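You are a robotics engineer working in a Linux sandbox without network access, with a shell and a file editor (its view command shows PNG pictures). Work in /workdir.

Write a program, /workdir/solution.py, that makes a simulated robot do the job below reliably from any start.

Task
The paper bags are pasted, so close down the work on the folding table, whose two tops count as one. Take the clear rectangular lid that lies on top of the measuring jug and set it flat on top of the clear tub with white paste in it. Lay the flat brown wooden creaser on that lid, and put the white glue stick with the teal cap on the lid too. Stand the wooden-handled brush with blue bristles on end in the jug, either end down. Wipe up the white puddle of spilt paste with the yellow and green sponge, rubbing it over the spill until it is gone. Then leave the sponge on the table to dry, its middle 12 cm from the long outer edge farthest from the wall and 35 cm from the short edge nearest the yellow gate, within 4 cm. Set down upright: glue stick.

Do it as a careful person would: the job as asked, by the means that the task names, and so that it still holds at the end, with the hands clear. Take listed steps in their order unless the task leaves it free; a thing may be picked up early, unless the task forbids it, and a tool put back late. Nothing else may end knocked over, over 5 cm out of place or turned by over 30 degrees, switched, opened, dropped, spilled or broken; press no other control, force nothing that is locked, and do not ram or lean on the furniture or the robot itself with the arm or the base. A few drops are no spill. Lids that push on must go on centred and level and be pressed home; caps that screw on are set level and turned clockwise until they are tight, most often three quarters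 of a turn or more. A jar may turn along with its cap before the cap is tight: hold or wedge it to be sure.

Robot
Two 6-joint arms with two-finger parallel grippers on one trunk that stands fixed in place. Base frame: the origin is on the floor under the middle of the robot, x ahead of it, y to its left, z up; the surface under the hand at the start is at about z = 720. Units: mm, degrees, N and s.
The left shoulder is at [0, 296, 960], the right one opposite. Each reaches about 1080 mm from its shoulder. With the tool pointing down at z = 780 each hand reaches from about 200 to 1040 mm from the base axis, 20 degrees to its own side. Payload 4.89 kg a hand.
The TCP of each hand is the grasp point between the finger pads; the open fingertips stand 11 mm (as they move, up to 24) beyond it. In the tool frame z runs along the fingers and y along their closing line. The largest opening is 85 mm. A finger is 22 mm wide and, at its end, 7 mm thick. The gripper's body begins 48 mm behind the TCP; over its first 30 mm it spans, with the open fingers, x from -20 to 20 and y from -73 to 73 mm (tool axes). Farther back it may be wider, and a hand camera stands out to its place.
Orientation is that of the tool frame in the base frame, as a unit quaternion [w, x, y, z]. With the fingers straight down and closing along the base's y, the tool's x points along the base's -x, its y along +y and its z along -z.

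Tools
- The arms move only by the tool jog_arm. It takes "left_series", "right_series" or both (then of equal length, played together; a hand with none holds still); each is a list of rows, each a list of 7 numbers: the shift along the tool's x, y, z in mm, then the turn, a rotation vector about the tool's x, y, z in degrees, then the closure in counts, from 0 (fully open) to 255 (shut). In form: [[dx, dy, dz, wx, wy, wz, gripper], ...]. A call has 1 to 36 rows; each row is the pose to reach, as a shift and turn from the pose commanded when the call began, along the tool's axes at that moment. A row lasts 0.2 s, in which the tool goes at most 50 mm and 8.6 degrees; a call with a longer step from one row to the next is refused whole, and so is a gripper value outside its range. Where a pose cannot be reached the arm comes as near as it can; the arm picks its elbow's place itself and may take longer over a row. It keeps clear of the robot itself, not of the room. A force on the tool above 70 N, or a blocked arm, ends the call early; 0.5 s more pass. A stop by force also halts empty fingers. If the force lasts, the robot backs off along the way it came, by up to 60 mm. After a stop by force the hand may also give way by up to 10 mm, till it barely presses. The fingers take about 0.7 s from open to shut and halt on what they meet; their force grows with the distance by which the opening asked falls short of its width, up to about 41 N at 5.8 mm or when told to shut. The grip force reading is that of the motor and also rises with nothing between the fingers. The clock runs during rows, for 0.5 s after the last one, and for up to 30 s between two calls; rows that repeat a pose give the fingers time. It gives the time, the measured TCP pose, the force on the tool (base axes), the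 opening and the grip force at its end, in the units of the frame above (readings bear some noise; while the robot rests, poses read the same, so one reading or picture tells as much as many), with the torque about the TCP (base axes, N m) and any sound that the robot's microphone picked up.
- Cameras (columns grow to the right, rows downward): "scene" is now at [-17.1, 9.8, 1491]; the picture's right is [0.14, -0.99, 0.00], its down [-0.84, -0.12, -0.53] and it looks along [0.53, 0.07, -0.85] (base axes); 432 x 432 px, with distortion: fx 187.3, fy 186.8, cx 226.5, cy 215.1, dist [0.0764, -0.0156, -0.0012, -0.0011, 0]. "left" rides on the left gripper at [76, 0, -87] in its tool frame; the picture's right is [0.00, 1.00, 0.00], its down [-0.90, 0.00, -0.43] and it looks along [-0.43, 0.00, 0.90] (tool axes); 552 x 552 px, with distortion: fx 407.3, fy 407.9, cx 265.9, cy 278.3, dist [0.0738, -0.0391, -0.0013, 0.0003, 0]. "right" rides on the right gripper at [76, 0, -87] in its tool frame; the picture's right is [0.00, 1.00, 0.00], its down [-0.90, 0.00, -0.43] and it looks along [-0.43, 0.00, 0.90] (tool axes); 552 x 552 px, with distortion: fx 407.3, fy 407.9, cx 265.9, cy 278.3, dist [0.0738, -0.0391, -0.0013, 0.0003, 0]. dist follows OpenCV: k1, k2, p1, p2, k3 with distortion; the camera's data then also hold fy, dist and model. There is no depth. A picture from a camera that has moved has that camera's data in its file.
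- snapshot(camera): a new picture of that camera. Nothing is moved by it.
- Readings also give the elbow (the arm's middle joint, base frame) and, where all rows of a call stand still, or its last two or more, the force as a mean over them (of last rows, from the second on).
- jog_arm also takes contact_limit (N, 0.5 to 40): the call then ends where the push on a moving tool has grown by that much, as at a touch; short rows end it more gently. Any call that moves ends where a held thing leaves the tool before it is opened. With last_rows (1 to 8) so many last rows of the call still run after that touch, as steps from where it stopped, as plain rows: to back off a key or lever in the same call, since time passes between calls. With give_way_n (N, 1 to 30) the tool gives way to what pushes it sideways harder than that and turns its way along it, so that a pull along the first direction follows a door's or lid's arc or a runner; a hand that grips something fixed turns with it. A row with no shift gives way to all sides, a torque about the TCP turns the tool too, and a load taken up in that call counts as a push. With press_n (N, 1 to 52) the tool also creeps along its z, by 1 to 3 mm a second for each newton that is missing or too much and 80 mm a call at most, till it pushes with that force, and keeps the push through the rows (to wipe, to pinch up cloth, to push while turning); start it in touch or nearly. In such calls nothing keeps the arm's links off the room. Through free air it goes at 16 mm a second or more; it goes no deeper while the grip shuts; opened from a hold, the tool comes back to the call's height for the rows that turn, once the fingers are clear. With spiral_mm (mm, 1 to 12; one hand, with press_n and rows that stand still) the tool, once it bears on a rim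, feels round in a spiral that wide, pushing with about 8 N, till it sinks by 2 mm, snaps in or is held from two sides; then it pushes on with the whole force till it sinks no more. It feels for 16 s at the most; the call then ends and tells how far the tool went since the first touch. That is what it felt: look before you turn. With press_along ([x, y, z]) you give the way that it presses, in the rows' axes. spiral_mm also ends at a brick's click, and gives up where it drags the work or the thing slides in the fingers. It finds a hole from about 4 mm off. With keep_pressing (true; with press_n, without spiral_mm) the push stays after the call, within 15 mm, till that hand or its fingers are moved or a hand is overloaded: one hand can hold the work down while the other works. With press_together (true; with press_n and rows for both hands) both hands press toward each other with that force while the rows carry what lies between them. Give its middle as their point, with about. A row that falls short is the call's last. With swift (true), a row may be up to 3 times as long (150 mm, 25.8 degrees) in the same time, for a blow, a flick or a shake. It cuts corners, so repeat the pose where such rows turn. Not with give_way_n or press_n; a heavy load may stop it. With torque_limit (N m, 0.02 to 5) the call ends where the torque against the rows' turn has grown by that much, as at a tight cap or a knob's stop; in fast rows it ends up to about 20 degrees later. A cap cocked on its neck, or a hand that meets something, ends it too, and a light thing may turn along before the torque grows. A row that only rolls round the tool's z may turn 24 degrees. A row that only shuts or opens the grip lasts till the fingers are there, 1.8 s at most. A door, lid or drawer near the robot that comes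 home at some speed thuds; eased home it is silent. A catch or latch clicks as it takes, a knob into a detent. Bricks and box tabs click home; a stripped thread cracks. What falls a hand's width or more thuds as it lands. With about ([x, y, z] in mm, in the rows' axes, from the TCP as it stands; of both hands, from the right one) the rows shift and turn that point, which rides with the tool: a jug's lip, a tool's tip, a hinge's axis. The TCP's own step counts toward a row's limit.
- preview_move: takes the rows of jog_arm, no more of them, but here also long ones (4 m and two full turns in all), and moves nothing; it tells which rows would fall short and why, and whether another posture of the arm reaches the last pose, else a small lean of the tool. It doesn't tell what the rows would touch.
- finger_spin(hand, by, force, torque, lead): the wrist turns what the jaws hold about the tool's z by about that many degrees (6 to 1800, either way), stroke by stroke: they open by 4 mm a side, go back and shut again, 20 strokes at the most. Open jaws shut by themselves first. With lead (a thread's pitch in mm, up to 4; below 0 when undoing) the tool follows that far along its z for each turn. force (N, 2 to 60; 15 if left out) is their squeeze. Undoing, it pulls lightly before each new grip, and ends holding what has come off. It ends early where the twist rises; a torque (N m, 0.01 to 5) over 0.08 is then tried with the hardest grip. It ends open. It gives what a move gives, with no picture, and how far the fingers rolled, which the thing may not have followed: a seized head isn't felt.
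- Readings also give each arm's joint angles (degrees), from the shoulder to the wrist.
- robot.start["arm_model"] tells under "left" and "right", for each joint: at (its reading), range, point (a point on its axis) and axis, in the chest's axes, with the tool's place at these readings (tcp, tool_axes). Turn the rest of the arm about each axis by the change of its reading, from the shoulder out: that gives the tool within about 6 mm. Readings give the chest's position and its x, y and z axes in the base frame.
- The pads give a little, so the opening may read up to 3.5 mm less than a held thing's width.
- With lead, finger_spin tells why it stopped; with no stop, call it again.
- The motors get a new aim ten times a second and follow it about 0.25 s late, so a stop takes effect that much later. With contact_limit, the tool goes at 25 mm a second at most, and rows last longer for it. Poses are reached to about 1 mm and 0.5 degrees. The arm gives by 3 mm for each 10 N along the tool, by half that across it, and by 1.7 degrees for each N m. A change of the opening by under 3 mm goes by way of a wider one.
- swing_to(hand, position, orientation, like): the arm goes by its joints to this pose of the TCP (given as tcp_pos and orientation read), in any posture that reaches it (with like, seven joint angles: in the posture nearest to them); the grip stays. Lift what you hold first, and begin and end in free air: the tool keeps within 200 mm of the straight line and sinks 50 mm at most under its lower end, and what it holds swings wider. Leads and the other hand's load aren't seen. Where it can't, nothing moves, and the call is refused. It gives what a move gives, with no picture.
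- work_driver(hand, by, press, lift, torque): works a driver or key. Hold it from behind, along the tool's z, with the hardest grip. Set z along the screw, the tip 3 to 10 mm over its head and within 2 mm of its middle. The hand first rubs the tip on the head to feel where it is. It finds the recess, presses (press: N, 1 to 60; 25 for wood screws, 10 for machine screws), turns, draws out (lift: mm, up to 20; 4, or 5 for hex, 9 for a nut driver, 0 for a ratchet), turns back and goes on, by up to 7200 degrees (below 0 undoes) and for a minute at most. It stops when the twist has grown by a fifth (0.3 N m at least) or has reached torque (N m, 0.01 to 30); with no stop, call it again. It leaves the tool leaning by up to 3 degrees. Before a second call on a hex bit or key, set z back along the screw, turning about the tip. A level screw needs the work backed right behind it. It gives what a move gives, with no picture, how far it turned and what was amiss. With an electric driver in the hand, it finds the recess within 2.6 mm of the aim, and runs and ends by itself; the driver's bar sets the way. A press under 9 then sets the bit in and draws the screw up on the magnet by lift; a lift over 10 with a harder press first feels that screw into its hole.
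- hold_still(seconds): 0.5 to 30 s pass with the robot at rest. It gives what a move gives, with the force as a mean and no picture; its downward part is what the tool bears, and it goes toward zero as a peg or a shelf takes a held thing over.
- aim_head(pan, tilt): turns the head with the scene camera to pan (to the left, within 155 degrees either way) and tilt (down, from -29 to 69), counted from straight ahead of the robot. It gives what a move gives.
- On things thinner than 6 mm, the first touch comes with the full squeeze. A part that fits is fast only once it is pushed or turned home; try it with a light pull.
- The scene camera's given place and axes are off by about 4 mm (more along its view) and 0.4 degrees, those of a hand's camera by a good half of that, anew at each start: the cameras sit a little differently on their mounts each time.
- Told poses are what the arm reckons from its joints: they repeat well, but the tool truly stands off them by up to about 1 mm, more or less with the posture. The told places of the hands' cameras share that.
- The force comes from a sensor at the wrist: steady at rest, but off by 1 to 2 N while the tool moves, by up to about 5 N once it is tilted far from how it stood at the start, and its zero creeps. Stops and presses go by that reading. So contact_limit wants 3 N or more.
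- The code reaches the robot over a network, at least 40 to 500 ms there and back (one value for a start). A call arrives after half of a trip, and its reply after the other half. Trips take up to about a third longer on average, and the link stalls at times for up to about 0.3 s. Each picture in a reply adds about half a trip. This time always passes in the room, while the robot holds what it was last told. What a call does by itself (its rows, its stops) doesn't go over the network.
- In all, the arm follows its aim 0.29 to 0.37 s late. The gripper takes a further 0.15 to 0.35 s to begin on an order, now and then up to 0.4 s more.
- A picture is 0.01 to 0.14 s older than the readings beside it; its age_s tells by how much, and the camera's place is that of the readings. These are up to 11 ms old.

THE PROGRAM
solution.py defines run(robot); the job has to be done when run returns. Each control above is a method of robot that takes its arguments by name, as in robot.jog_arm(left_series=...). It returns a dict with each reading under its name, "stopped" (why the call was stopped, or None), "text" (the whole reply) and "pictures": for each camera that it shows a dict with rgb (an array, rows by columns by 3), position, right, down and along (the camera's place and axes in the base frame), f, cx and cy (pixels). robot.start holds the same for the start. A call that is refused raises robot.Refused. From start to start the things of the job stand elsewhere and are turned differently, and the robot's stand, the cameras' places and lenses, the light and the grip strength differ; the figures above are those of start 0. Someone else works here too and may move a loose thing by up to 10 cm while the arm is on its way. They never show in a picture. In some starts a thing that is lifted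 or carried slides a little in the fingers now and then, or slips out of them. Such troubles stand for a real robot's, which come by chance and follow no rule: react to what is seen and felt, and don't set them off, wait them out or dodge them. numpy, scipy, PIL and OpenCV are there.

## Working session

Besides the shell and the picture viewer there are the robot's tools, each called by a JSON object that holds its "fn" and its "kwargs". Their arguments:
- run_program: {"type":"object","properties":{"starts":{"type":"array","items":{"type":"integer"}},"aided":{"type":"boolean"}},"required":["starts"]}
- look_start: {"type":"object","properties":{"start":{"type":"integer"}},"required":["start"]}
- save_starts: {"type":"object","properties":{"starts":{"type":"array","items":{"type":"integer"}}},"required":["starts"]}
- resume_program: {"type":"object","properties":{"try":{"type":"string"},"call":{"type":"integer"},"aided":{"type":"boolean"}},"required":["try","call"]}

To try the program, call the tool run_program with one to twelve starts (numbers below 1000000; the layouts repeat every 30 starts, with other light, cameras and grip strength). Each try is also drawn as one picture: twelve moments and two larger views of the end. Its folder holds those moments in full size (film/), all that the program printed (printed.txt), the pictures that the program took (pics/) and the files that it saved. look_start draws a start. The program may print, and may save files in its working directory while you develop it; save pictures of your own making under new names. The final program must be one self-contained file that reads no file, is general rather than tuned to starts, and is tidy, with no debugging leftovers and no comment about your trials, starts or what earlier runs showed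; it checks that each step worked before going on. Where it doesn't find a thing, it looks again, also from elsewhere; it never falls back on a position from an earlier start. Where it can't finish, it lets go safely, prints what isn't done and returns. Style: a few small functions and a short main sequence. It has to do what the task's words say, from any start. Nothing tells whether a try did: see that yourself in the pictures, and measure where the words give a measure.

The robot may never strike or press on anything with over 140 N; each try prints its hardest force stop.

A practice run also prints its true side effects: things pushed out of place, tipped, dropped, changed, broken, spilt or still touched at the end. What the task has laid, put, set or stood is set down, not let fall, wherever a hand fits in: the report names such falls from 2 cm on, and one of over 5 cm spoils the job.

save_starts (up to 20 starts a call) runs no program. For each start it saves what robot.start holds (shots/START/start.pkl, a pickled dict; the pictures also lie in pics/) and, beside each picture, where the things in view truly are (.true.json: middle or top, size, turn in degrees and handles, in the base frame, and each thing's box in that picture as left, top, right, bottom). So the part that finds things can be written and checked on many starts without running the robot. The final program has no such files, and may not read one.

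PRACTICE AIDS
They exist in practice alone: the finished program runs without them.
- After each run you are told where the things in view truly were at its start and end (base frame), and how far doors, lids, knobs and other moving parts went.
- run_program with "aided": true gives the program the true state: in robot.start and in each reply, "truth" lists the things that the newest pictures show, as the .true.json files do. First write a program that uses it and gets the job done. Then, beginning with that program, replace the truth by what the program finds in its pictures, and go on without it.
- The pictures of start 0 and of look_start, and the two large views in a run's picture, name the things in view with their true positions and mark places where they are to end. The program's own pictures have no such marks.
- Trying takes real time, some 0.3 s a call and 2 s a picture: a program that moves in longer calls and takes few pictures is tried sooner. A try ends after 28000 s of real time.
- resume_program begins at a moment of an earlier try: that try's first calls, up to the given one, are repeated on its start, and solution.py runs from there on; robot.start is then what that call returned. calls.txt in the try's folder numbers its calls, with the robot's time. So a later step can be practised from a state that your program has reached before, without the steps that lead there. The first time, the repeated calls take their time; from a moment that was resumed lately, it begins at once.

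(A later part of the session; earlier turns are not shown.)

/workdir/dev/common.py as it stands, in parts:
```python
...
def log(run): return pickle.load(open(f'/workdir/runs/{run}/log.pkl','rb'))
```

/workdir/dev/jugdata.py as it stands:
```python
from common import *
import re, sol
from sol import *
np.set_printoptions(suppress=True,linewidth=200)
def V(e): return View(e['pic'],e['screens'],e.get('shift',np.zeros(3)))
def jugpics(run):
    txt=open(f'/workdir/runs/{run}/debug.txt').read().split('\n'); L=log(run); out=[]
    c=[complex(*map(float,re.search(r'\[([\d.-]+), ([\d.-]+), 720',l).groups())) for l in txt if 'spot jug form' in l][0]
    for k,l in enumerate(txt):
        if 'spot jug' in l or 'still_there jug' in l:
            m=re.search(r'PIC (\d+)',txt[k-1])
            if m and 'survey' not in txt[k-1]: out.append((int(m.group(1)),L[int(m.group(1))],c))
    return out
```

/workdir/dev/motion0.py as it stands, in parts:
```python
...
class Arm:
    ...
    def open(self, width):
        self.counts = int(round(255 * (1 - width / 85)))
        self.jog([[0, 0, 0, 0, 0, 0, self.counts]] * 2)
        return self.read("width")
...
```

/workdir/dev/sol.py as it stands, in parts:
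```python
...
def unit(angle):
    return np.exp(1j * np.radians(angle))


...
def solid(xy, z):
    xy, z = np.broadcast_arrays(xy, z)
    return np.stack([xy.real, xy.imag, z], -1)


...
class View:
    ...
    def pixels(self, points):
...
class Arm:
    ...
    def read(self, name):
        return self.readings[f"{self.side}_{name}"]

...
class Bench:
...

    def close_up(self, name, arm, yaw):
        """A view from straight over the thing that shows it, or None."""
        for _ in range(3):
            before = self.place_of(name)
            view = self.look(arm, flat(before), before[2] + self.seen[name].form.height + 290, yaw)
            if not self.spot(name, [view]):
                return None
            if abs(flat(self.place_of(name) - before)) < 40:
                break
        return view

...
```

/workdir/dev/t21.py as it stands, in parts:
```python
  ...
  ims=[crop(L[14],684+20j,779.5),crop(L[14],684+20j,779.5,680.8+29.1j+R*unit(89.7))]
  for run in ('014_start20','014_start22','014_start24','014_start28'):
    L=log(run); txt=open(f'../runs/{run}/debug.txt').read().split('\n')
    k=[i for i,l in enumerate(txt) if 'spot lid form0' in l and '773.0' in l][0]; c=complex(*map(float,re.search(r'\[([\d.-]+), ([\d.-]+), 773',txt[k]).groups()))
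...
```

View /workdir/dev/a.png

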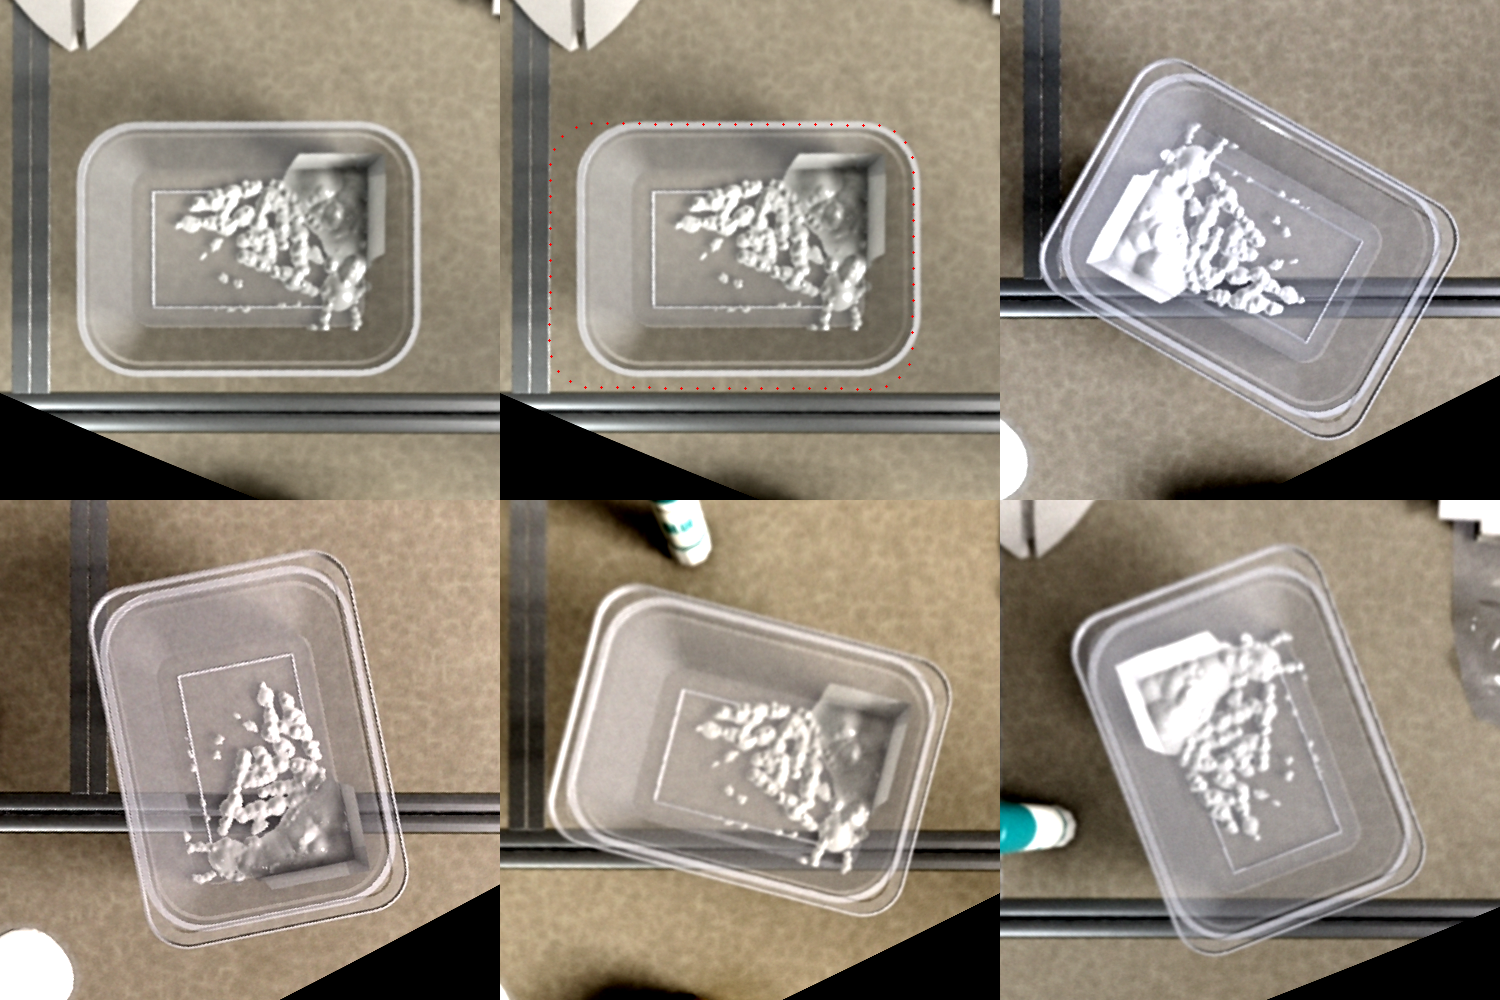

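```bash
cd /workdir && awk '/plan_grip brush/{p=1} p&&n<75{print; n++}' runs/014_start18/debug.txt | grep -v PIC | cut -c1-170; cd dev; cat > t22.py <<'E'
from jugdata import *
ims=[]
for run in ('014_start26','014_start20','014_start22'):
    L=log(run); txt=open(f'../runs/{run}/debug.txt').read().split('\n')
    k=[i for i,l in enumerate(txt) if 'spot brush form0' in l and 'close_up' in txt[i-1]][0]
    x,y,_,yaw,_=map(float,re.search(r'\[([^\]]*)\]$',txt[k]).group(1).split(',')); e=L[int(re.search(r'PIC (\d+)',txt[k-1]).group(1))]; v=V(e)
    pts=x+1j*y+unit(yaw)*(np.arange(-120,120,.2)[None]+1j*np.arange(30,-30,-.2)[:,None])
    im=cv2.remap(e['pic']['rgb'][:,:,::-1],v.pixels(solid(pts,728)),None,cv2.INTER_CUBIC)
    for u in range(-100,101,20): cv2.line(im,((u+120)*5,0),((u+120)*5,30),(0,255,255)); cv2.putText(im,str(u),((u+120)*5+2,20),0,.5,(0,255,255))
    ims.append(im)
cv2.imwrite('a.png',np.vstack(ims))
E
python3 t22.py
```

```text
[173] plan_grip brush right cost 987 [363.0, -107.0, 747.3, -86.0, -30.0] gaps [142. 141.  79. 168.  inf  22.  55.]
[179]     #76 r 23 rows  -> [362.6, -107.3, 798.5, -86.3, -30.0] F [1.5, -1.2, -0.7] w 44.0 0.0  
[179] still_there brush True [(3.46, 1.4)]
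[183]     #78 r 11 rows {'contact_limit': 4} -> [363.7, -107.2, 744.8, -85.8, -30.0] F [1.9, -1.7, -0.6] w 44.0 0.1 stopped in row 10 (right hand): the force on the tool 
[183] feel_down -0.2
[184]     #79 r 2 rows  -> [363.5, -107.3, 746.7, -85.8, -30.0] F [1.8, -2.1, -1.6] w 44.0 0.1  
[186]     #80 r 2 rows  -> [363.5, -107.4, 746.8, -85.7, -30.0] F [1.9, -2.1, -1.1] w 17.8 28.1  
[192]     #81 r 23 rows  -> [583.7, -394.8, 923.0, -14.3, -29.8] F [0.1, -0.9, 0.1] w 17.8 27.5  
[192] still_there jug True [(2.63, 0.7)]
[196]     #83 r 18 rows  -> [474.1, -367.7, 1080.5, -14.1, 59.6] F [-0.4, 2.2, -0.3] w 17.8 27.4  
[203]     #84 r 18 rows {'contact_limit': 4} -> [473.8, -367.6, 943.8, -14.1, 60.1] F [-0.4, 1.6, -0.4] w 17.8 27.9  
[203] feel_down None
[203] PRINT Trying again: the brush did not come down where it should
[210]     #85 r 35 rows  -> [361.6, -107.5, 776.8, -85.5, -29.8] F [1.4, -1.6, -0.5] w 17.8 28.1  
[213]     #86 r 15 rows {'contact_limit': 4} -> [363.9, -107.5, 747.0, -85.4, -30.4] F [2.4, -2.2, -0.4] w 17.8 27.5 stopped in row 8 (right hand): the force on the tool 
[213] feel_down 0.2
[215]     #87 r 2 rows  -> [363.9, -107.5, 747.0, -85.4, -30.4] F [2.4, -2.2, -0.7] w 43.7 0.1  
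[217]     #88 r 3 rows  -> [365.5, -132.8, 789.7, -85.4, -30.4] F [2.3, -1.8, -0.7] w 43.7 0.0  
[221]     #89 r 18 rows  -> [545.2, -383.9, 1054.4, -12.1, -12.7] F [0.2, 0.1, -0.3] w 84.7 0.2  
[221] spot jug form0 score 2.05 [493.8, -372.5, 720.0, 0.2, 0.0]
[225]     #91 r 13 rows  -> [397.8, 13.9, 979.2, 38.1, -12.9] F [-0.4, 0.6, 1.3] w 84.7 0.1  
[225] spot brush form0 score 4.08 [356.8, -19.1, 720.0, 274.0, 0.0]
[225] plan_grip brush right cost 986 [363.0, -106.9, 747.3, -86.0, -30.0] gaps [142. 141.  79. 168.  inf  22.  55.]
[231]     #93 r 23 rows  -> [363.1, -107.8, 798.3, -85.6, -29.7] F [1.8, -1.3, -0.9] w 44.8 0.1  
[231] still_there brush True [(1.73, 1.0)]
[235]     #95 r 11 rows {'contact_limit': 4} -> [363.5, -106.7, 744.3, -86.2, -30.2] F [2.1, -2.0, -0.6] w 44.8 0.2 stopped in row 10 (right hand): the force on the tool 
[235] feel_down -0.7
[236]     #96 r 2 rows  -> [363.5, -106.7, 746.6, -86.1, -30.2] F [1.3, -2.1, -0.9] w 44.8 0.1  
[238]     #97 r 2 rows  -> [363.6, -106.7, 746.7, -86.1, -30.2] F [2.0, -1.4, -0.2] w 17.8 27.9  
[244]     #98 r 24 rows  -> [582.5, -397.2, 923.1, -14.9, -29.8] F [0.0, -1.3, 0.2] w 17.8 27.8  
[244] still_there jug True [(2.21, 1.0)]
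[248]     #100 r 18 rows  -> [472.6, -366.6, 1079.5, -15.0, 59.9] F [-1.2, 2.0, -0.8] w 17.8 27.9  
[255]     #101 r 18 rows {'contact_limit': 4} -> [473.2, -366.1, 927.5, -15.0, 60.2] F [-0.7, 1.9, 0.5] w 17.8 27.6  
[255] feel_down None
[255] PRINT Trying again: the brush did not come down where it should
[263]     #102 r 35 rows  -> [362.1, -107.1, 777.7, -85.8, -30.2] F [2.3, -2.0, -0.8] w 17.8 27.9  
[266]     #103 r 15 rows {'contact_limit': 4} -> [363.9, -106.9, 746.8, -85.8, -30.4] F [2.4, -1.6, -0.1] w 17.8 27.7 stopped in row 8 (right hand): the force on the tool
[266] feel_down 0.1
[268]     #104 r 2 rows  -> [363.9, -107.0, 746.8, -85.8, -30.4] F [2.4, -1.3, -0.2] w 43.7 0.0  
[270]     #105 r 4 rows  -> [365.3, -132.0, 790.0, -85.8, -30.4] F [1.9, -1.6, -1.1] w 43.7 0.0  
[274]     #106 r 18 rows  -> [546.0, -384.8, 1052.6, -12.1, -13.3] F [0.5, 0.0, 0.2] w 85.1 0.1  
[274] spot jug form0 score 1.86 [494.4, -372.2, 720.0, -1.5, 0.0]
[278]     #108 r 13 rows  -> [399.7, 14.3, 978.1, 38.1, -12.6] F [-0.5, -0.5, 1.2] w 85.1 0.0  
[278] spot brush form0 score 3.68 [356.9, -19.5, 720.0, 274.0, 0.0]
[278] plan_grip brush right cost 987 [363.0, -107.3, 747.3, -86.0, -30.0] gaps [142. 141.  79. 168.  inf  22.  54.]
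[284]     #110 r 23 rows  -> [362.4, -107.8, 798.0, -85.9, -29.8] F [1.1, -1.6, -0.1] w 44.0 0.0  
[284] still_there brush True [(2.69, 1.0)]
[289]     #112 r 11 rows {'contact_limit': 4} -> [363.8, -107.0, 744.6, -85.9, -30.2] F [1.9, -1.8, 0.4] w 44.0 0.1 stopped in row 10 (right hand): the force on the tool 
[289] feel_down -0.4
[290]     #113 r 2 rows  -> [363.5, -107.0, 746.5, -85.9, -30.2] F [1.6, -2.5, -0.6] w 44.0 0.0  
[292]     #114 r 2 rows  -> [363.4, -107.1, 746.5, -85.9, -30.3] F [1.7, -1.4, -1.3] w 17.8 27.9  
[297]     #115 r 24 rows  -> [583.3, -399.0, 922.9, -16.8, -29.9] F [0.0, -0.5, 0.4] w 17.8 27.8  
[297] still_there jug True [(2.12, 1.1)]
[302]     #117 r 18 rows  -> [473.9, -365.6, 1080.4, -16.3, 59.6] F [-0.4, 2.2, 0.4] w 17.8 27.8  
[310]     #118 r 18 rows {'contact_limit': 4} -> [474.0, -366.0, 915.0, -16.3, 60.5] F [-0.2, 2.0, -0.2] w 17.8 28.0 stopped in row 12 (right hand): the force on the tool
[310] feel_down -0.0
[313]     #119 r 7 rows  -> [533.7, -383.6, 914.1, -16.3, 41.7] F [0.1, 1.3, 2.1] w 17.8 27.7  
[314]     #120 r 2 rows  -> [533.6, -383.8, 912.8, -16.4, 41.5] F [-0.6, 1.1, 0.3] w 43.7 0.1  
[316]     #121 r 3 rows  -> [501.7, -373.6, 950.1, -16.4, 41.5] F [-0.3, 1.6, 0.1] w 43.7 0.0  
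[319]     #122 r 11 rows  -> [547.4, -383.8, 1053.4, -11.6, -12.9] F [0.0, -0.6, 0.1] w 85.1 0.0  
[319] spot jug form0 score 1.44 [494.4, -372.5, 720.0, 1.4, 0.0]
[321]     #124 r 7 rows  -> [419.7, -459.6, 1079.3, -0.3, -0.0] F [0.8, -0.7, 0.6] w 85.1 0.0  
[324]     #125 l 10 rows  -> [529.5, 196.0, 977.7, -10.5, -13.1] F [-0.2, 0.2, -1.0] w 85.1 0.1  
```

View /workdir/dev/a.png

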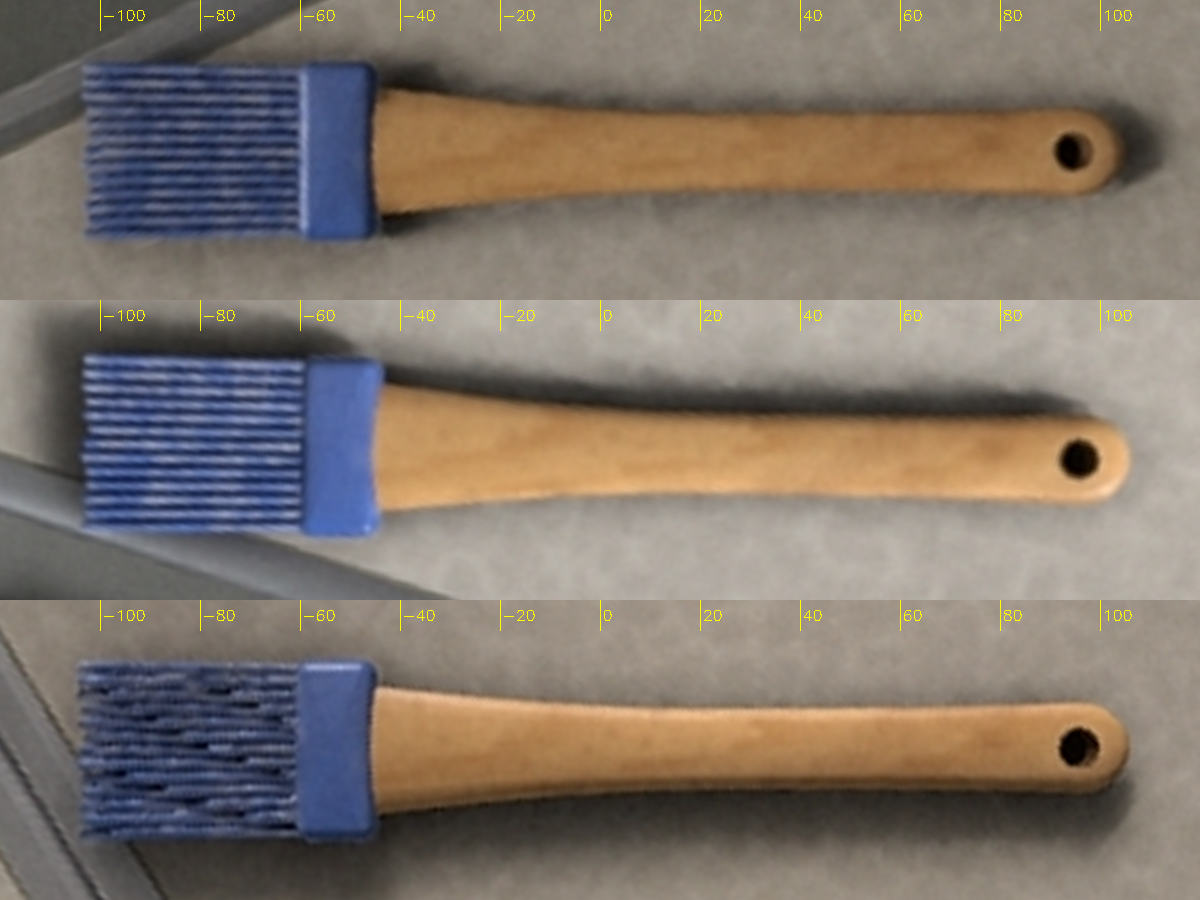

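```bash
cd /workdir && wc -l dev/sol.py && sed -n 1,520p dev/sol.py
```

```text
1008 dev/sol.py
"""Closes down the paper-bag work: lid on the tub, creaser and glue stick on the lid, brush in the jug,
spill wiped up, sponge laid out to dry.

Lengths are in mm and angles in degrees. A point in plan is a complex number x + iy. A pose is
[x, y, z, yaw, pitch]. A hand's own frame has z toward the wrist and y along the closing line, so at
yaw 0 and pitch 0 it points down, and pitch swings its fingers forward.
"""
from collections import namedtuple
from dataclasses import dataclass
from itertools import cycle, product, takewhile

import cv2
import numpy as np
from scipy import fft, ndimage, optimize
from scipy.spatial.transform import Rotation

TABLE = 720.0
TUB_RIM = TABLE + 53
LID_FLOOR = TUB_RIM + 3.5
JUG_FLOOR = TABLE + 4
JUG_RIM = TABLE + 145
PAPER_TOP = TABLE + 130
FREE_AIR = TABLE + 255
TABLE_SIZE = 854 + 1200j
SEAM = 250
DRYING_SPOT = 120 + 350j
CAMERA = np.array([-76.0, 0.0, 87.0])
STATIONS = (470 - 320j, 620 - 320j, 660 - 50j, 470 - 50j, 480 + 250j, 700 + 280j)
DROP = 25
TRIES = 8


class Mishap(Exception):
    """Something went wrong that another try may mend."""


class Stuck(Exception):
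    """Something went wrong that another try will not mend."""


# Geometry

def unit(angle):
    return np.exp(1j * np.radians(angle))


def wrap(angle, period=360):
    return (angle + period / 2) % period - period / 2


def flat(points):
    return points[..., 0] + 1j * points[..., 1]


def solid(xy, z):
    xy, z = np.broadcast_arrays(xy, z)
    return np.stack([xy.real, xy.imag, z], -1)


def pose_at(xy, z, yaw=0.0, pitch=0.0):
    return np.array([xy.real, xy.imag, z, yaw, pitch], float)


def raised(pose, height):
    return pose + [0, 0, height, 0, 0]


def axes(pose):
    a, b = unit(pose[3:])
    return np.array([[a.real * b.real, -a.imag, -a.real * b.imag],
                     [a.imag * b.real, a.real, -a.imag * b.imag],
                     [b.imag, 0, b.real]])


def placed(pose, points):
    """Takes points from the frame of a pose into the base frame."""
    return pose[:3] + np.asarray(points) @ axes(pose).T


def anchored(point, target):
    """The pose, turned like the target, whose own point lies at the target."""
    return np.r_[placed(target, -np.asarray(point)), target[3:]]


def within(pose, xy):
    """Takes points in plan into the frame of a level pose."""
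    return (xy - flat(pose)) / unit(pose[3])


def alike(a, b):
    """Whether two hand poses bring the fingers to the same place."""
    return np.linalg.norm(np.r_[(a - b)[:3], wrap((a - b)[3:], 180)]) < 9


def stepped(start, poses, step):
    """The poses along straight lines from a start through given ones, in steps that fit a row."""
    path = [start]
    for pose in poses:
        change = pose - path[-1]
        count = np.ceil(max(np.linalg.norm(change[:3]) / step, np.hypot(*change[3:]) / 7.5, 1))
        path += list(np.linspace(path[-1], pose, int(count) + 1)[1:])
    return path[1:]


def resampled(ring, step):
    ring = np.r_[ring, ring[0]]
    run = np.r_[0, np.cumsum(abs(np.diff(ring)))]
    return np.interp(np.arange(0, run[-1], step), run, ring)


def rounded(length, width, radius, step=2.0):
    turn = unit(np.arange(90.5, 450))
    corners = (length / 2 - radius) * np.sign(turn.real) + 1j * (width / 2 - radius) * np.sign(turn.imag)
    return resampled(corners + radius * turn, step)


def circle(radius, step=2.0):
    return rounded(2 * radius, 2 * radius, radius, step)


def spiral(radius):
    """Points, 7 mm apart, that wind out from the origin in four turns and back in two."""
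    turns = np.linspace(0, 6, 300)
    return resampled(radius * np.interp(turns, [0, 4, 6], [0, 1, 0]) * unit(360 * turns), 7)


def spread(patch):
    return abs(patch - patch.mean()).max()


def prism(outline, *heights):
    return np.vstack([solid(outline, z) for z in heights])


def tip(opening):
    """How far the fingertips stand beyond the TCP."""
    return np.sqrt(57.15 ** 2 - (opening / 2 - 6.4) ** 2) - 33.1


def hand_boxes(opening):
    """Opposite corners of each finger's pad and knuckle, then of the palm, the wrist and the camera."""
    y, z = opening / 2, -tip(opening)
    finger = np.array([[[-12, y, z], [12, y + 9, z + 38]], [[-20, y, z + 38], [20, y + 30, 60]]])
    body = [[[-20, -70, 48], [20, 70, 78]], [[-45, -50, 78], [45, 50, 250]], [[-100, -25, 65], [-40, 25, 115]]]
    return np.concatenate([finger, finger * [1, -1, 1], body])


def clearance(cloud, pose, boxes):
    """How far a cloud of points keeps from boxes that ride with a pose; below 0 it reaches into them."""
    local = ((cloud - pose[:3]) @ axes(pose))[:, None]
    return (abs(local - boxes.mean(1)) - np.ptp(boxes, axis=1) / 2).max(2).min(initial=np.inf)


# The things

Grip = namedtuple("Grip", "pose cost")
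Ring = namedtuple("Ring", "line height shine step", defaults=(0, None))
Sighting = namedtuple("Sighting", "score form pose")


@dataclass(eq=False)
class Form:
    """One way in which a thing can rest, in its own frame, whose origin is on what carries it."""
    outline: np.ndarray
    height: float
    levels: tuple = (TABLE,)     # heights at which it may rest
    yaws: range = range(0, 360, 2)
    rings: tuple = ()            # a colourless thing is known by these ...
    quality: float = 0.45        # ... if they stand out this well
    hues: tuple = ()             # a coloured thing is known by these ranges of hue ...
    marks: np.ndarray = None     # ... on a body with these corners ...
    pale: tuple = None           # ... and perhaps a white spot here
    grips: tuple = ()
    width: float = 0.0           # between the pads while it is held
    opening: float = 85.0
    soft: bool = False
    thin: bool = False           # is taken with the fingertips down on what it lies on
    foot: tuple = None           # the end to stand it on, if it is to be turned up


def grips(width, spots, depth, yaws, pitches, cost=0):
    """Hand poses whose pads, shut to a width, close on a spot with their lowest corner at a depth."""
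    found = []
    for spot, yaw, pitch in product(spots, yaws, pitches):
        lean = unit(pitch).imag
        tips = pose_at(spot + 12 * lean * unit(yaw), depth + 11 * abs(lean), yaw, pitch)
        found.append(Grip(anchored([0, 0, -tip(width)], tips), cost + abs(pitch - pitches[0]) * 4))
    return found


def table_form():
    """The right-hand end of the front top, with its rail; the origin is 125 + 150i from the outer corner."""
    rails = [rounded(SEAM - 2 * inset, 1200 - 2 * inset, 42 - inset, 3) + 450j for inset in (0, 11)]
    return Form(None, 0, yaws=range(-12, 13), rings=[Ring(rail[rail.imag < 150], 0) for rail in rails], quality=0.4)


def creaser_form(side):
    outline = np.array([-24 + 33j, 4 + 34j, 26 + 33j, 37 + 25j, 42 + 13j, 38 - 1j, 28 - 15j, 13 - 24j, -10 - 33j, -26 - 35j])
    outline = outline.real + 1j * side * outline.imag
    across = grips(67, [-15 - 1j * side], 0.5, (0, 180), (0, 10, -10, 20, -20))
    return Form(outline, 9, (TABLE, LID_FLOOR), hues=[(303, 335)], marks=prism(outline * 0.96, 0, 6),
                grips=across, width=67, thin=True)


def glue_forms():
    ring = circle(11.5, 6)
    lying_cap = np.vstack([np.c_[np.full(len(ring), x), ring.real, ring.imag + 12.5] for x in (9, 47)])
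    common = dict(levels=(TABLE, LID_FLOOR), hues=[(158, 190)], width=25, opening=55)
    return [Form(circle(12.5, 8), 97, yaws=range(1), marks=prism(ring, 58, 95),
                 grips=grips(25, [0], 59, range(0, 360, 15), (0, 15, 30)), **common),
            Form(rounded(97, 25, 1, 8), 25, marks=lying_cap, pale=(-15, 0, 20), foot=(-48.5, 0, 12.5),
                 grips=grips(25, [26], 3, (0,), (-45, -35)), **common)]


def sponge_form(width, height):
    outline = rounded(96, width, 10, 8)
    return Form(outline, height, yaws=range(0, 180, 2), hues=[(192, 288)], marks=prism(outline, 4, height),
                grips=grips(0.73 * width, [0], height - 22, (0, 180), (0,)), width=0.73 * width, soft=True)


def brush_form():
    outline = np.array([103 + 7j, -50 + 17j, -103 + 17j, -103 - 17j, -50 - 17j, 103 - 7j])
    holds = grips(17, [82], 1, (0,), (-30, -15, -45)) + grips(17, [66], 1, (0,), (-30, -15, -45), cost=80)
    return Form(outline, 11, hues=[(95, 140), (292, 325)], marks=prism(outline, 2, 9), foot=(-103, 0, 5.5),
                grips=holds, width=17, opening=44, thin=True)


FORMS = {
    "table": [table_form()],
    "tub": [Form(rounded(172, 127, 29, 10), 53, yaws=range(0, 180, 3), rings=[Ring(rounded(172, 127, 29), 53, 0.5)])],
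    "lid": [Form(rounded(183, 133, 22, 10), 7, (JUG_RIM, TUB_RIM, TABLE), range(0, 180, 3),
                 rings=[Ring(rounded(181.5, 132, 21), 6.5, 0.5)],
                 grips=grips(2.4, [65j, -65j], 3.8, (0, 180), (0,)), width=2.4, opening=26, thin=True)],
    "jug": [Form(circle(63, 10), 145, yaws=range(1), quality=0.27,
                 rings=[Ring(circle(60.5), 145, step=(350, -350, 0)), Ring(circle(48.5), 2, step=(-20, -20, -20))])],
    "creaser": [creaser_form(1), creaser_form(-1)],
    "glue stick": glue_forms(),
    "brush": [brush_form()],
    "sponge": [sponge_form(66, 35), sponge_form(36, 65)],
}
HOSTS = {"lid": "tub", "creaser": "lid", "glue stick": "lid", "brush": "jug"}


def cloud(sighting):
    """Points that fill the room a thing takes up, down to the table."""
    ring = resampled(sighting.form.outline, 12)
    top = placed(sighting.pose, solid(np.r_[ring, ring[::2] / 2, 0], sighting.form.height))
    points = np.vstack([top - [0, 0, depth] for depth in range(0, 225, 25)])
    return points[points[:, 2] > TABLE]


# Seeing

class View:
    """A picture from a hand's camera, tied to the room."""

    def __init__(self, picture, screens, shift):
        self.eye = picture["position"] + shift
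        self.axes = np.array([picture[key] for key in ("right", "down", "along")], float)
        self.lens = np.array([[picture["f"], 0, picture["cx"]], [0, picture["fy"], picture["cy"]], [0, 0, 1]])
        self.distortion = np.asarray(picture["dist"], float)
        self.tone = np.log(cv2.GaussianBlur(picture["rgb"].astype(np.float32), (0, 0), 0.6) + 8)
        red, green, blue = np.moveaxis(self.tone, 2, 0)
        tint, lit = red - green + 1j * (blue - green), green >= np.median(green)
        tint -= np.median(tint.real[lit]) + 1j * np.median(tint.imag[lit])
        self.hue = np.where((abs(tint) > 0.19) & (green > 3.3), np.angle(tint, deg=True) % 360, 0)
        hidden = np.pad(np.zeros(np.subtract(green.shape, 2), np.uint8), 1, constant_values=1)
        for corners in screens:
            cv2.fillConvexPoly(hidden, cv2.convexHull(self.pixels(corners).astype(np.int32)), 1)
        self.tone[hidden > 0] = np.nan
        self.cut = ndimage.binary_dilation(hidden, iterations=4)

    def pixels(self, points):
        local = (points - self.eye) @ self.axes.T
        x, y = np.moveaxis(np.clip(local[..., :2] / np.maximum(local[..., 2:], 1e-3), -1.2, 1.2), -1, 0)
        k1, k2, p1, p2, k3 = self.distortion
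        r = np.minimum(x * x + y * y, 1.3)
        gain = 1 + r * (k1 + r * (k2 + r * k3))
        bent = [x * gain + 2 * p1 * x * y + p2 * (r + 2 * x * x), y * gain + p1 * (r + 2 * y * y) + 2 * p2 * x * y]
        return (np.stack(bent, -1) * np.diag(self.lens)[:2] + self.lens[:2, 2]).astype(np.float32)

    def cast(self, pixels, z):
        """Where the rays through pixels meet a level."""
        straight = cv2.undistortPoints(np.asarray(pixels, float).reshape(-1, 1, 2), self.lens, self.distortion)[:, 0]
        rays = np.c_[straight, np.ones(len(straight))] @ self.axes
        return flat(self.eye) + flat(rays) * (z - self.eye[2]) / np.minimum(rays[:, 2], -0.05)

    def tones(self, xy, z):
        """Log colours of a 2-D array of points on a level; NaN where they are out of sight."""
        return cv2.remap(self.tone, self.pixels(solid(xy, z)), None, cv2.INTER_LINEAR, borderValue=(np.nan,) * 3)

    def blobs(self, hues):
        """The borders of the patches that have these hues, as pixels."""
        mask = np.any([(self.hue > low) & (self.hue < high) for low, high in hues], 0)
        mask = ndimage.binary_opening(ndimage.binary_closing(mask, iterations=2))
        borders = cv2.findContours(mask.astype(np.uint8), cv2.RETR_EXTERNAL, cv2.CHAIN_APPROX_NONE)[0]
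        return [border[:, 0] for border in borders if len(border) > 40]


def grid(centre, half, step=1):
    steps = np.arange(-half, half, step)
    return centre + steps[:, None] + 1j * steps


def line_field(tones, shine):
    """For each point, how clearly a line runs through it (0 to 1), at twice the angle of its normal."""
    tones = cv2.GaussianBlur(tones, (0, 0), 0.8)
    field, power = 0, 1
    for channel in (tones.mean(2) / 0.01, (tones[..., 2] - tones[..., 0]) / 0.006):
        dx, dy = np.nan_to_num(np.gradient(channel))
        field, power = field + (dx + 1j * dy) ** 2, power + dx ** 2 + dy ** 2
    edge = ndimage.gaussian_filter(field, 1) / ndimage.gaussian_filter(power, 1)
    xx, xy, yy = [ndimage.gaussian_filter(tones[..., 2], 1.3, (2 - k, k), truncate=3) for k in range(3)]
    ridge = np.nan_to_num((yy - xx - 2j * xy) * (xx + yy < 0) / 0.01)
    field = (1 - shine) * edge + shine * ridge / np.sqrt(1 + abs(ridge) ** 2)
    return np.where(np.isnan(tones[..., 0]), np.nan, field)


def step_field(tones, mix):
    """For each point, how clearly a mix of the colours takes a faint step there (0 to 1), and which way is up."""
    dx, dy = np.gradient(cv2.GaussianBlur(tones @ np.float32(mix), (0, 0), 1.8))
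    return (dx + 1j * dy) * (2 / (1 + dx ** 2 + dy ** 2))


def ring_layer(view, ring, points, level):
    """The field in which a ring shows, its line, and what the field should be along that line."""
    tones, normals = view.tones(points, level + ring.height), -1j * np.exp(1j * np.angle(np.gradient(ring.line)))
    if ring.step:
        return step_field(tones, ring.step), ring.line, normals
    return line_field(tones, ring.shine), ring.line, normals ** 2


def ring_votes(field, ring, normals, yaws):
    """How well a ring fits a field at every yaw and every second point."""
    spectrum = fft.fft2(ndimage.gaussian_filter(np.nan_to_num(field), 1.2)[::2, ::2].astype(np.complex64))
    votes = []
    for turn in unit(yaws):
        stamp, at = np.zeros_like(spectrum), np.round(ring * turn / 2)
        np.add.at(stamp, (at.real.astype(int), at.imag.astype(int)), normals * turn ** 2)
        votes.append(fft.ifft2(spectrum * fft.fft2(stamp).conj()).real)
    return np.array(votes)


def match_rings(view, form, level, centre, radius, yaws, share):
    """Yields sightings of a colourless thing, scored by the weaker half of its lines."""
    half = 2 * fft.next_fast_len(int(radius + max(abs(ring.line).max() for ring in form.rings)) // 2 + 4)
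    layers = [ring_layer(view, ring, grid(centre, half), level) for ring in form.rings]
    votes, shifts = sum(ring_votes(*layer, yaws) for layer in layers), grid(0, half, 2)
    best = votes.max(0) * (abs(shifts) <= radius)
    peaks = np.argwhere((best == ndimage.maximum_filter(best, 5)) & (best > 0))

    def support(fit):
        turn, size, parts = unit(fit[2]), 1 + 0.025 * np.tanh(fit[3] / 3), []
        for field, ring, normals in layers:
            at = ring * turn * size + flat(fit) + half * (1 + 1j)
            parts.append((ndimage.map_coordinates(field, [at.real, at.imag], order=1) / (normals * turn ** 2)).real)
        return np.concatenate(parts)

    for i, j in peaks[np.argsort(-best[tuple(peaks.T)])[:4]]:
        fit = np.array([shifts[i, j].real, shifts[i, j].imag, yaws[votes[:, i, j].argmax()], 0.0])
        fit = max(fit + np.array(list(product((-1.5, 0, 1.5), repeat=4))), key=lambda q: np.nansum(support(q)))
        options = dict(initial_simplex=np.vstack([fit, fit + np.eye(4)]), xatol=0.1, fatol=0.2)
        fit = optimize.minimize(lambda q: -np.nansum(support(q)), fit, method="Nelder-Mead", options=options).x
        along = support(fit)
        shown = along[~np.isnan(along)]
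        if len(shown) > share * len(along):
            weaker = np.sort(ndimage.uniform_filter1d(shown, 15, mode="wrap"))[:len(shown) // 2]
            yield Sighting(weaker.clip(0).mean() / form.quality, form, pose_at(centre + flat(fit), level, fit[2]))


def match_blobs(view, form, level, yaws, share):
    """Yields sightings of a coloured thing, scored by how well its shadow fits a patch in all directions."""
    ways, turns, eye = unit(np.arange(0, 360, 10)), unit(yaws)[:, None], flat(view.eye)
    zoom = (view.eye[2] - level) / (view.eye[2] - level - form.marks[:, 2])
    for blob in view.blobs(form.hues):
        border = view.cast(blob, level)
        extents = (border[:, None] / ways).real
        whole = ~view.cut[blob[:, 1], blob[:, 0]][extents.argmax(0)]
        if whole.mean() < share:
            continue
        centres = np.full(turns.shape, border.mean())
        for _ in range(8):
            shadow = eye + (centres + turns * flat(form.marks) - eye) * zoom
            excess = extents.max(0) - (shadow[..., None] / ways).real.max(1)
            excess = np.where(whole, excess, np.maximum(excess, 0))
            centres += 2 * (excess * ways).mean(1, keepdims=True) / zoom.mean()
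        error = np.sqrt((excess ** 2).sum(1) / whole.sum())
        if form.pale:
            spot = view.tones(centres + turns * form.pale[0], level + form.pale[2])[:, 0, 2]
            error += 2 * np.nan_to_num(np.fmax.reduce(spot) - spot, nan=1)
        best = error.argmin()
        yield Sighting(3.5 / error[best], form, pose_at(centres[best, 0], level, yaws[best]))


def sightings(view, form, level, centre, radius, yaws, share):
    """Good matches of a form near a point, of which at least a share is in sight."""
    yaws = np.array(yaws, float)
    found = (match_rings(view, form, level, centre, radius, yaws, share) if form.rings
             else match_blobs(view, form, level, yaws, share))
    return [s for s in found if s.score > 1 and abs(flat(s.pose) - centre) <= radius]


def floor_shows(view, table):
    """Whether it is darker beyond both edges of a supposed outer corner than on the table."""
    lines = np.linspace([-60 - 90j, -90 - 170j, -145 - 90j], [-60 + 250j, 250 - 170j, -145 + 250j], 35).T
    top, *beyond = view.tones(flat(placed(table, solid(lines, 0))), TABLE)[..., 0]
    return all((tones < np.nanmedian(top) - 0.3).sum() > 8 for tones in beyond)


def white_patches(view, points, usable):
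    """Yields the patches on a grid of points of the table that are much lighter than it, and if each is whole."""
    blue = np.where(usable, view.tones(points, TABLE)[..., 2], np.nan)
    if np.isnan(blue).all():
        return
    labels, count = ndimage.label(ndimage.binary_opening(blue > np.nanpercentile(blue, 35) + 0.25))
    cut = set(labels[ndimage.binary_dilation(np.isnan(blue), iterations=2)])
    for label in range(1, count + 1):
        yield points[labels == label], label not in cut


# Moving

class Arm:
    """One arm, moved by poses in the base frame."""

    def __init__(self, robot, side):
        self.robot, self.side, self.readings = robot, side, dict(robot.start)
        self.sign = 1 if side == "left" else -1
        self.base = 60 + 420j * self.sign
        self.opening = 85.0
        self.load = None
        self.camera_shift = np.zeros(3)

    def read(self, name):
        return self.readings[f"{self.side}_{name}"]

    def frame(self):
        return Rotation.from_quat(np.roll(self.read("orientation"), -1)).as_matrix()

    def pose(self):
        frame, joints = self.frame(), self.read("joint angles")
        yaw = np.angle(flat(frame[:, 1]) / 1j, deg=True)
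        pitch = np.degrees(np.arctan2((flat(frame[:, 2]) / unit(yaw)).real, -frame[2, 2]))
        wound = self.sign * (joints[6] - joints[0])
        return np.array([*self.read("tcp_pos"), wound + wrap(yaw - wound), pitch])

    def azimuth(self, xy):
        """The direction of the upright plane in which the arm bends to bring its wrist to a point."""
        away = xy - self.base
        return np.angle(away, deg=True) + self.sign * np.degrees(np.arcsin(134 / max(abs(away), 134)))

    def wound(self, pose):
        """The same pose, with the yaw at which the wrist is least twisted."""
        azimuth = self.azimuth(flat(placed(pose, [0, 0, 242])))
        return np.r_[pose[:3], azimuth + wrap(pose[3] - azimuth), pose[4]]

    def spare_reach(self, pose):
        wrist = placed(pose, [0, 0, 242])
        heading = unit(self.azimuth(flat(wrist)))
        link = np.cross(solid(1j * heading, 0), axes(pose)[:, 2])
        end = wrist - 100 * link / np.linalg.norm(link)
        return 811 - np.hypot(((flat(end) - self.base) / heading).real, end[2] - 960)

    def slack(self, pose):
        """About how far a pose is inside the arm's reach, the wrist's twist and the room left by the trunk."""
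        wrist = flat(placed(pose, [0, 0, 242]))
        return min(self.spare_reach(pose), 2 * (168 - abs(pose[3] - self.azimuth(wrist))), abs(wrist) - 200)

    def drawn_in(self, pose):
        """The pose, drawn toward the shoulder if it is out of reach."""
        inward = -unit(self.azimuth(flat(pose)))
        nearer = (pose + pose_at(inward * distance, 0) for distance in range(0, 250, 2))
        return next((p for p in nearer if self.spare_reach(p) > 0), pose)

    def jog(self, rows, **options):
        counts = int(round(255 * (1 - self.opening / 85)))
        series = [[*map(float, row), counts] for row in rows]
        self.readings.update(self.robot.jog_arm(**{f"{self.side}_series": series}, **options))
        return self.readings["stopped"]

    def move(self, *poses, step=45, **options):
        """Follows straight lines through poses and tells why it stopped early, if it did."""
        path = [self.drawn_in(pose) for pose in stepped(self.pose(), poses, step)]
        path = stepped(self.pose(), path + path[-1:], step + 2)
        while path:
            here, frame = self.pose(), self.frame()
            part = path[:1] + list(takewhile(lambda p: np.hypot(*(p[3:] - here[3:])) < 170, path[1:36]))
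            turns = Rotation.from_matrix([frame.T @ axes(p) * [-1, 1, -1] for p in part]).as_rotvec(degrees=True)
            stopped = self.jog(np.c_[(np.array(part)[:, :3] - here[:3]) @ frame, turns], **options)
            if self.load and self.is_empty():
                raise Mishap(f"the {self.load.name} slipped out of the fingers")
            if stopped:
                return stopped
            path = path[len(part):]

    def go(self, *poses, step=45):
        """Moves through free air and makes sure of arriving, as far as the arm reaches."""
        if self.move(*poses, step=step) or np.linalg.norm(self.pose() - self.drawn_in(poses[-1])) > 10:
            raise Mishap("the arm did not get where it was sent")

    def travel(self, pose):
        """Goes to a pose by way of the free air above all the things."""
        above = [raised(p, max(0, FREE_AIR - p[2])) for p in (self.pose(), pose)]
        if np.linalg.norm(self.pose() - pose) > 9:
            self.go(*above, pose, step=30 if self.load else 45)

    def feel_down(self, pose, beyond):
        """Sinks to a pose and slowly on beyond it; tells how far above the pose it met something, or None."""
        way = [raised(pose, height) for height in np.arange(7, -beyond - 0.1, -1.4)]
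        return self.pose()[2] - pose[2] if self.move(*way, contact_limit=4) else None

    def set_opening(self, opening):
        self.opening = opening
        self.jog(np.zeros((2, 6)))

    def is_empty(self):
        return self.read("width") < 1.2 or self.read("grip_force") < (1.5 if self.opening else 8)

    def take(self, form, pose):
        """Sinks around a thing and shuts the fingers; tells whether they hold it as they should."""
```

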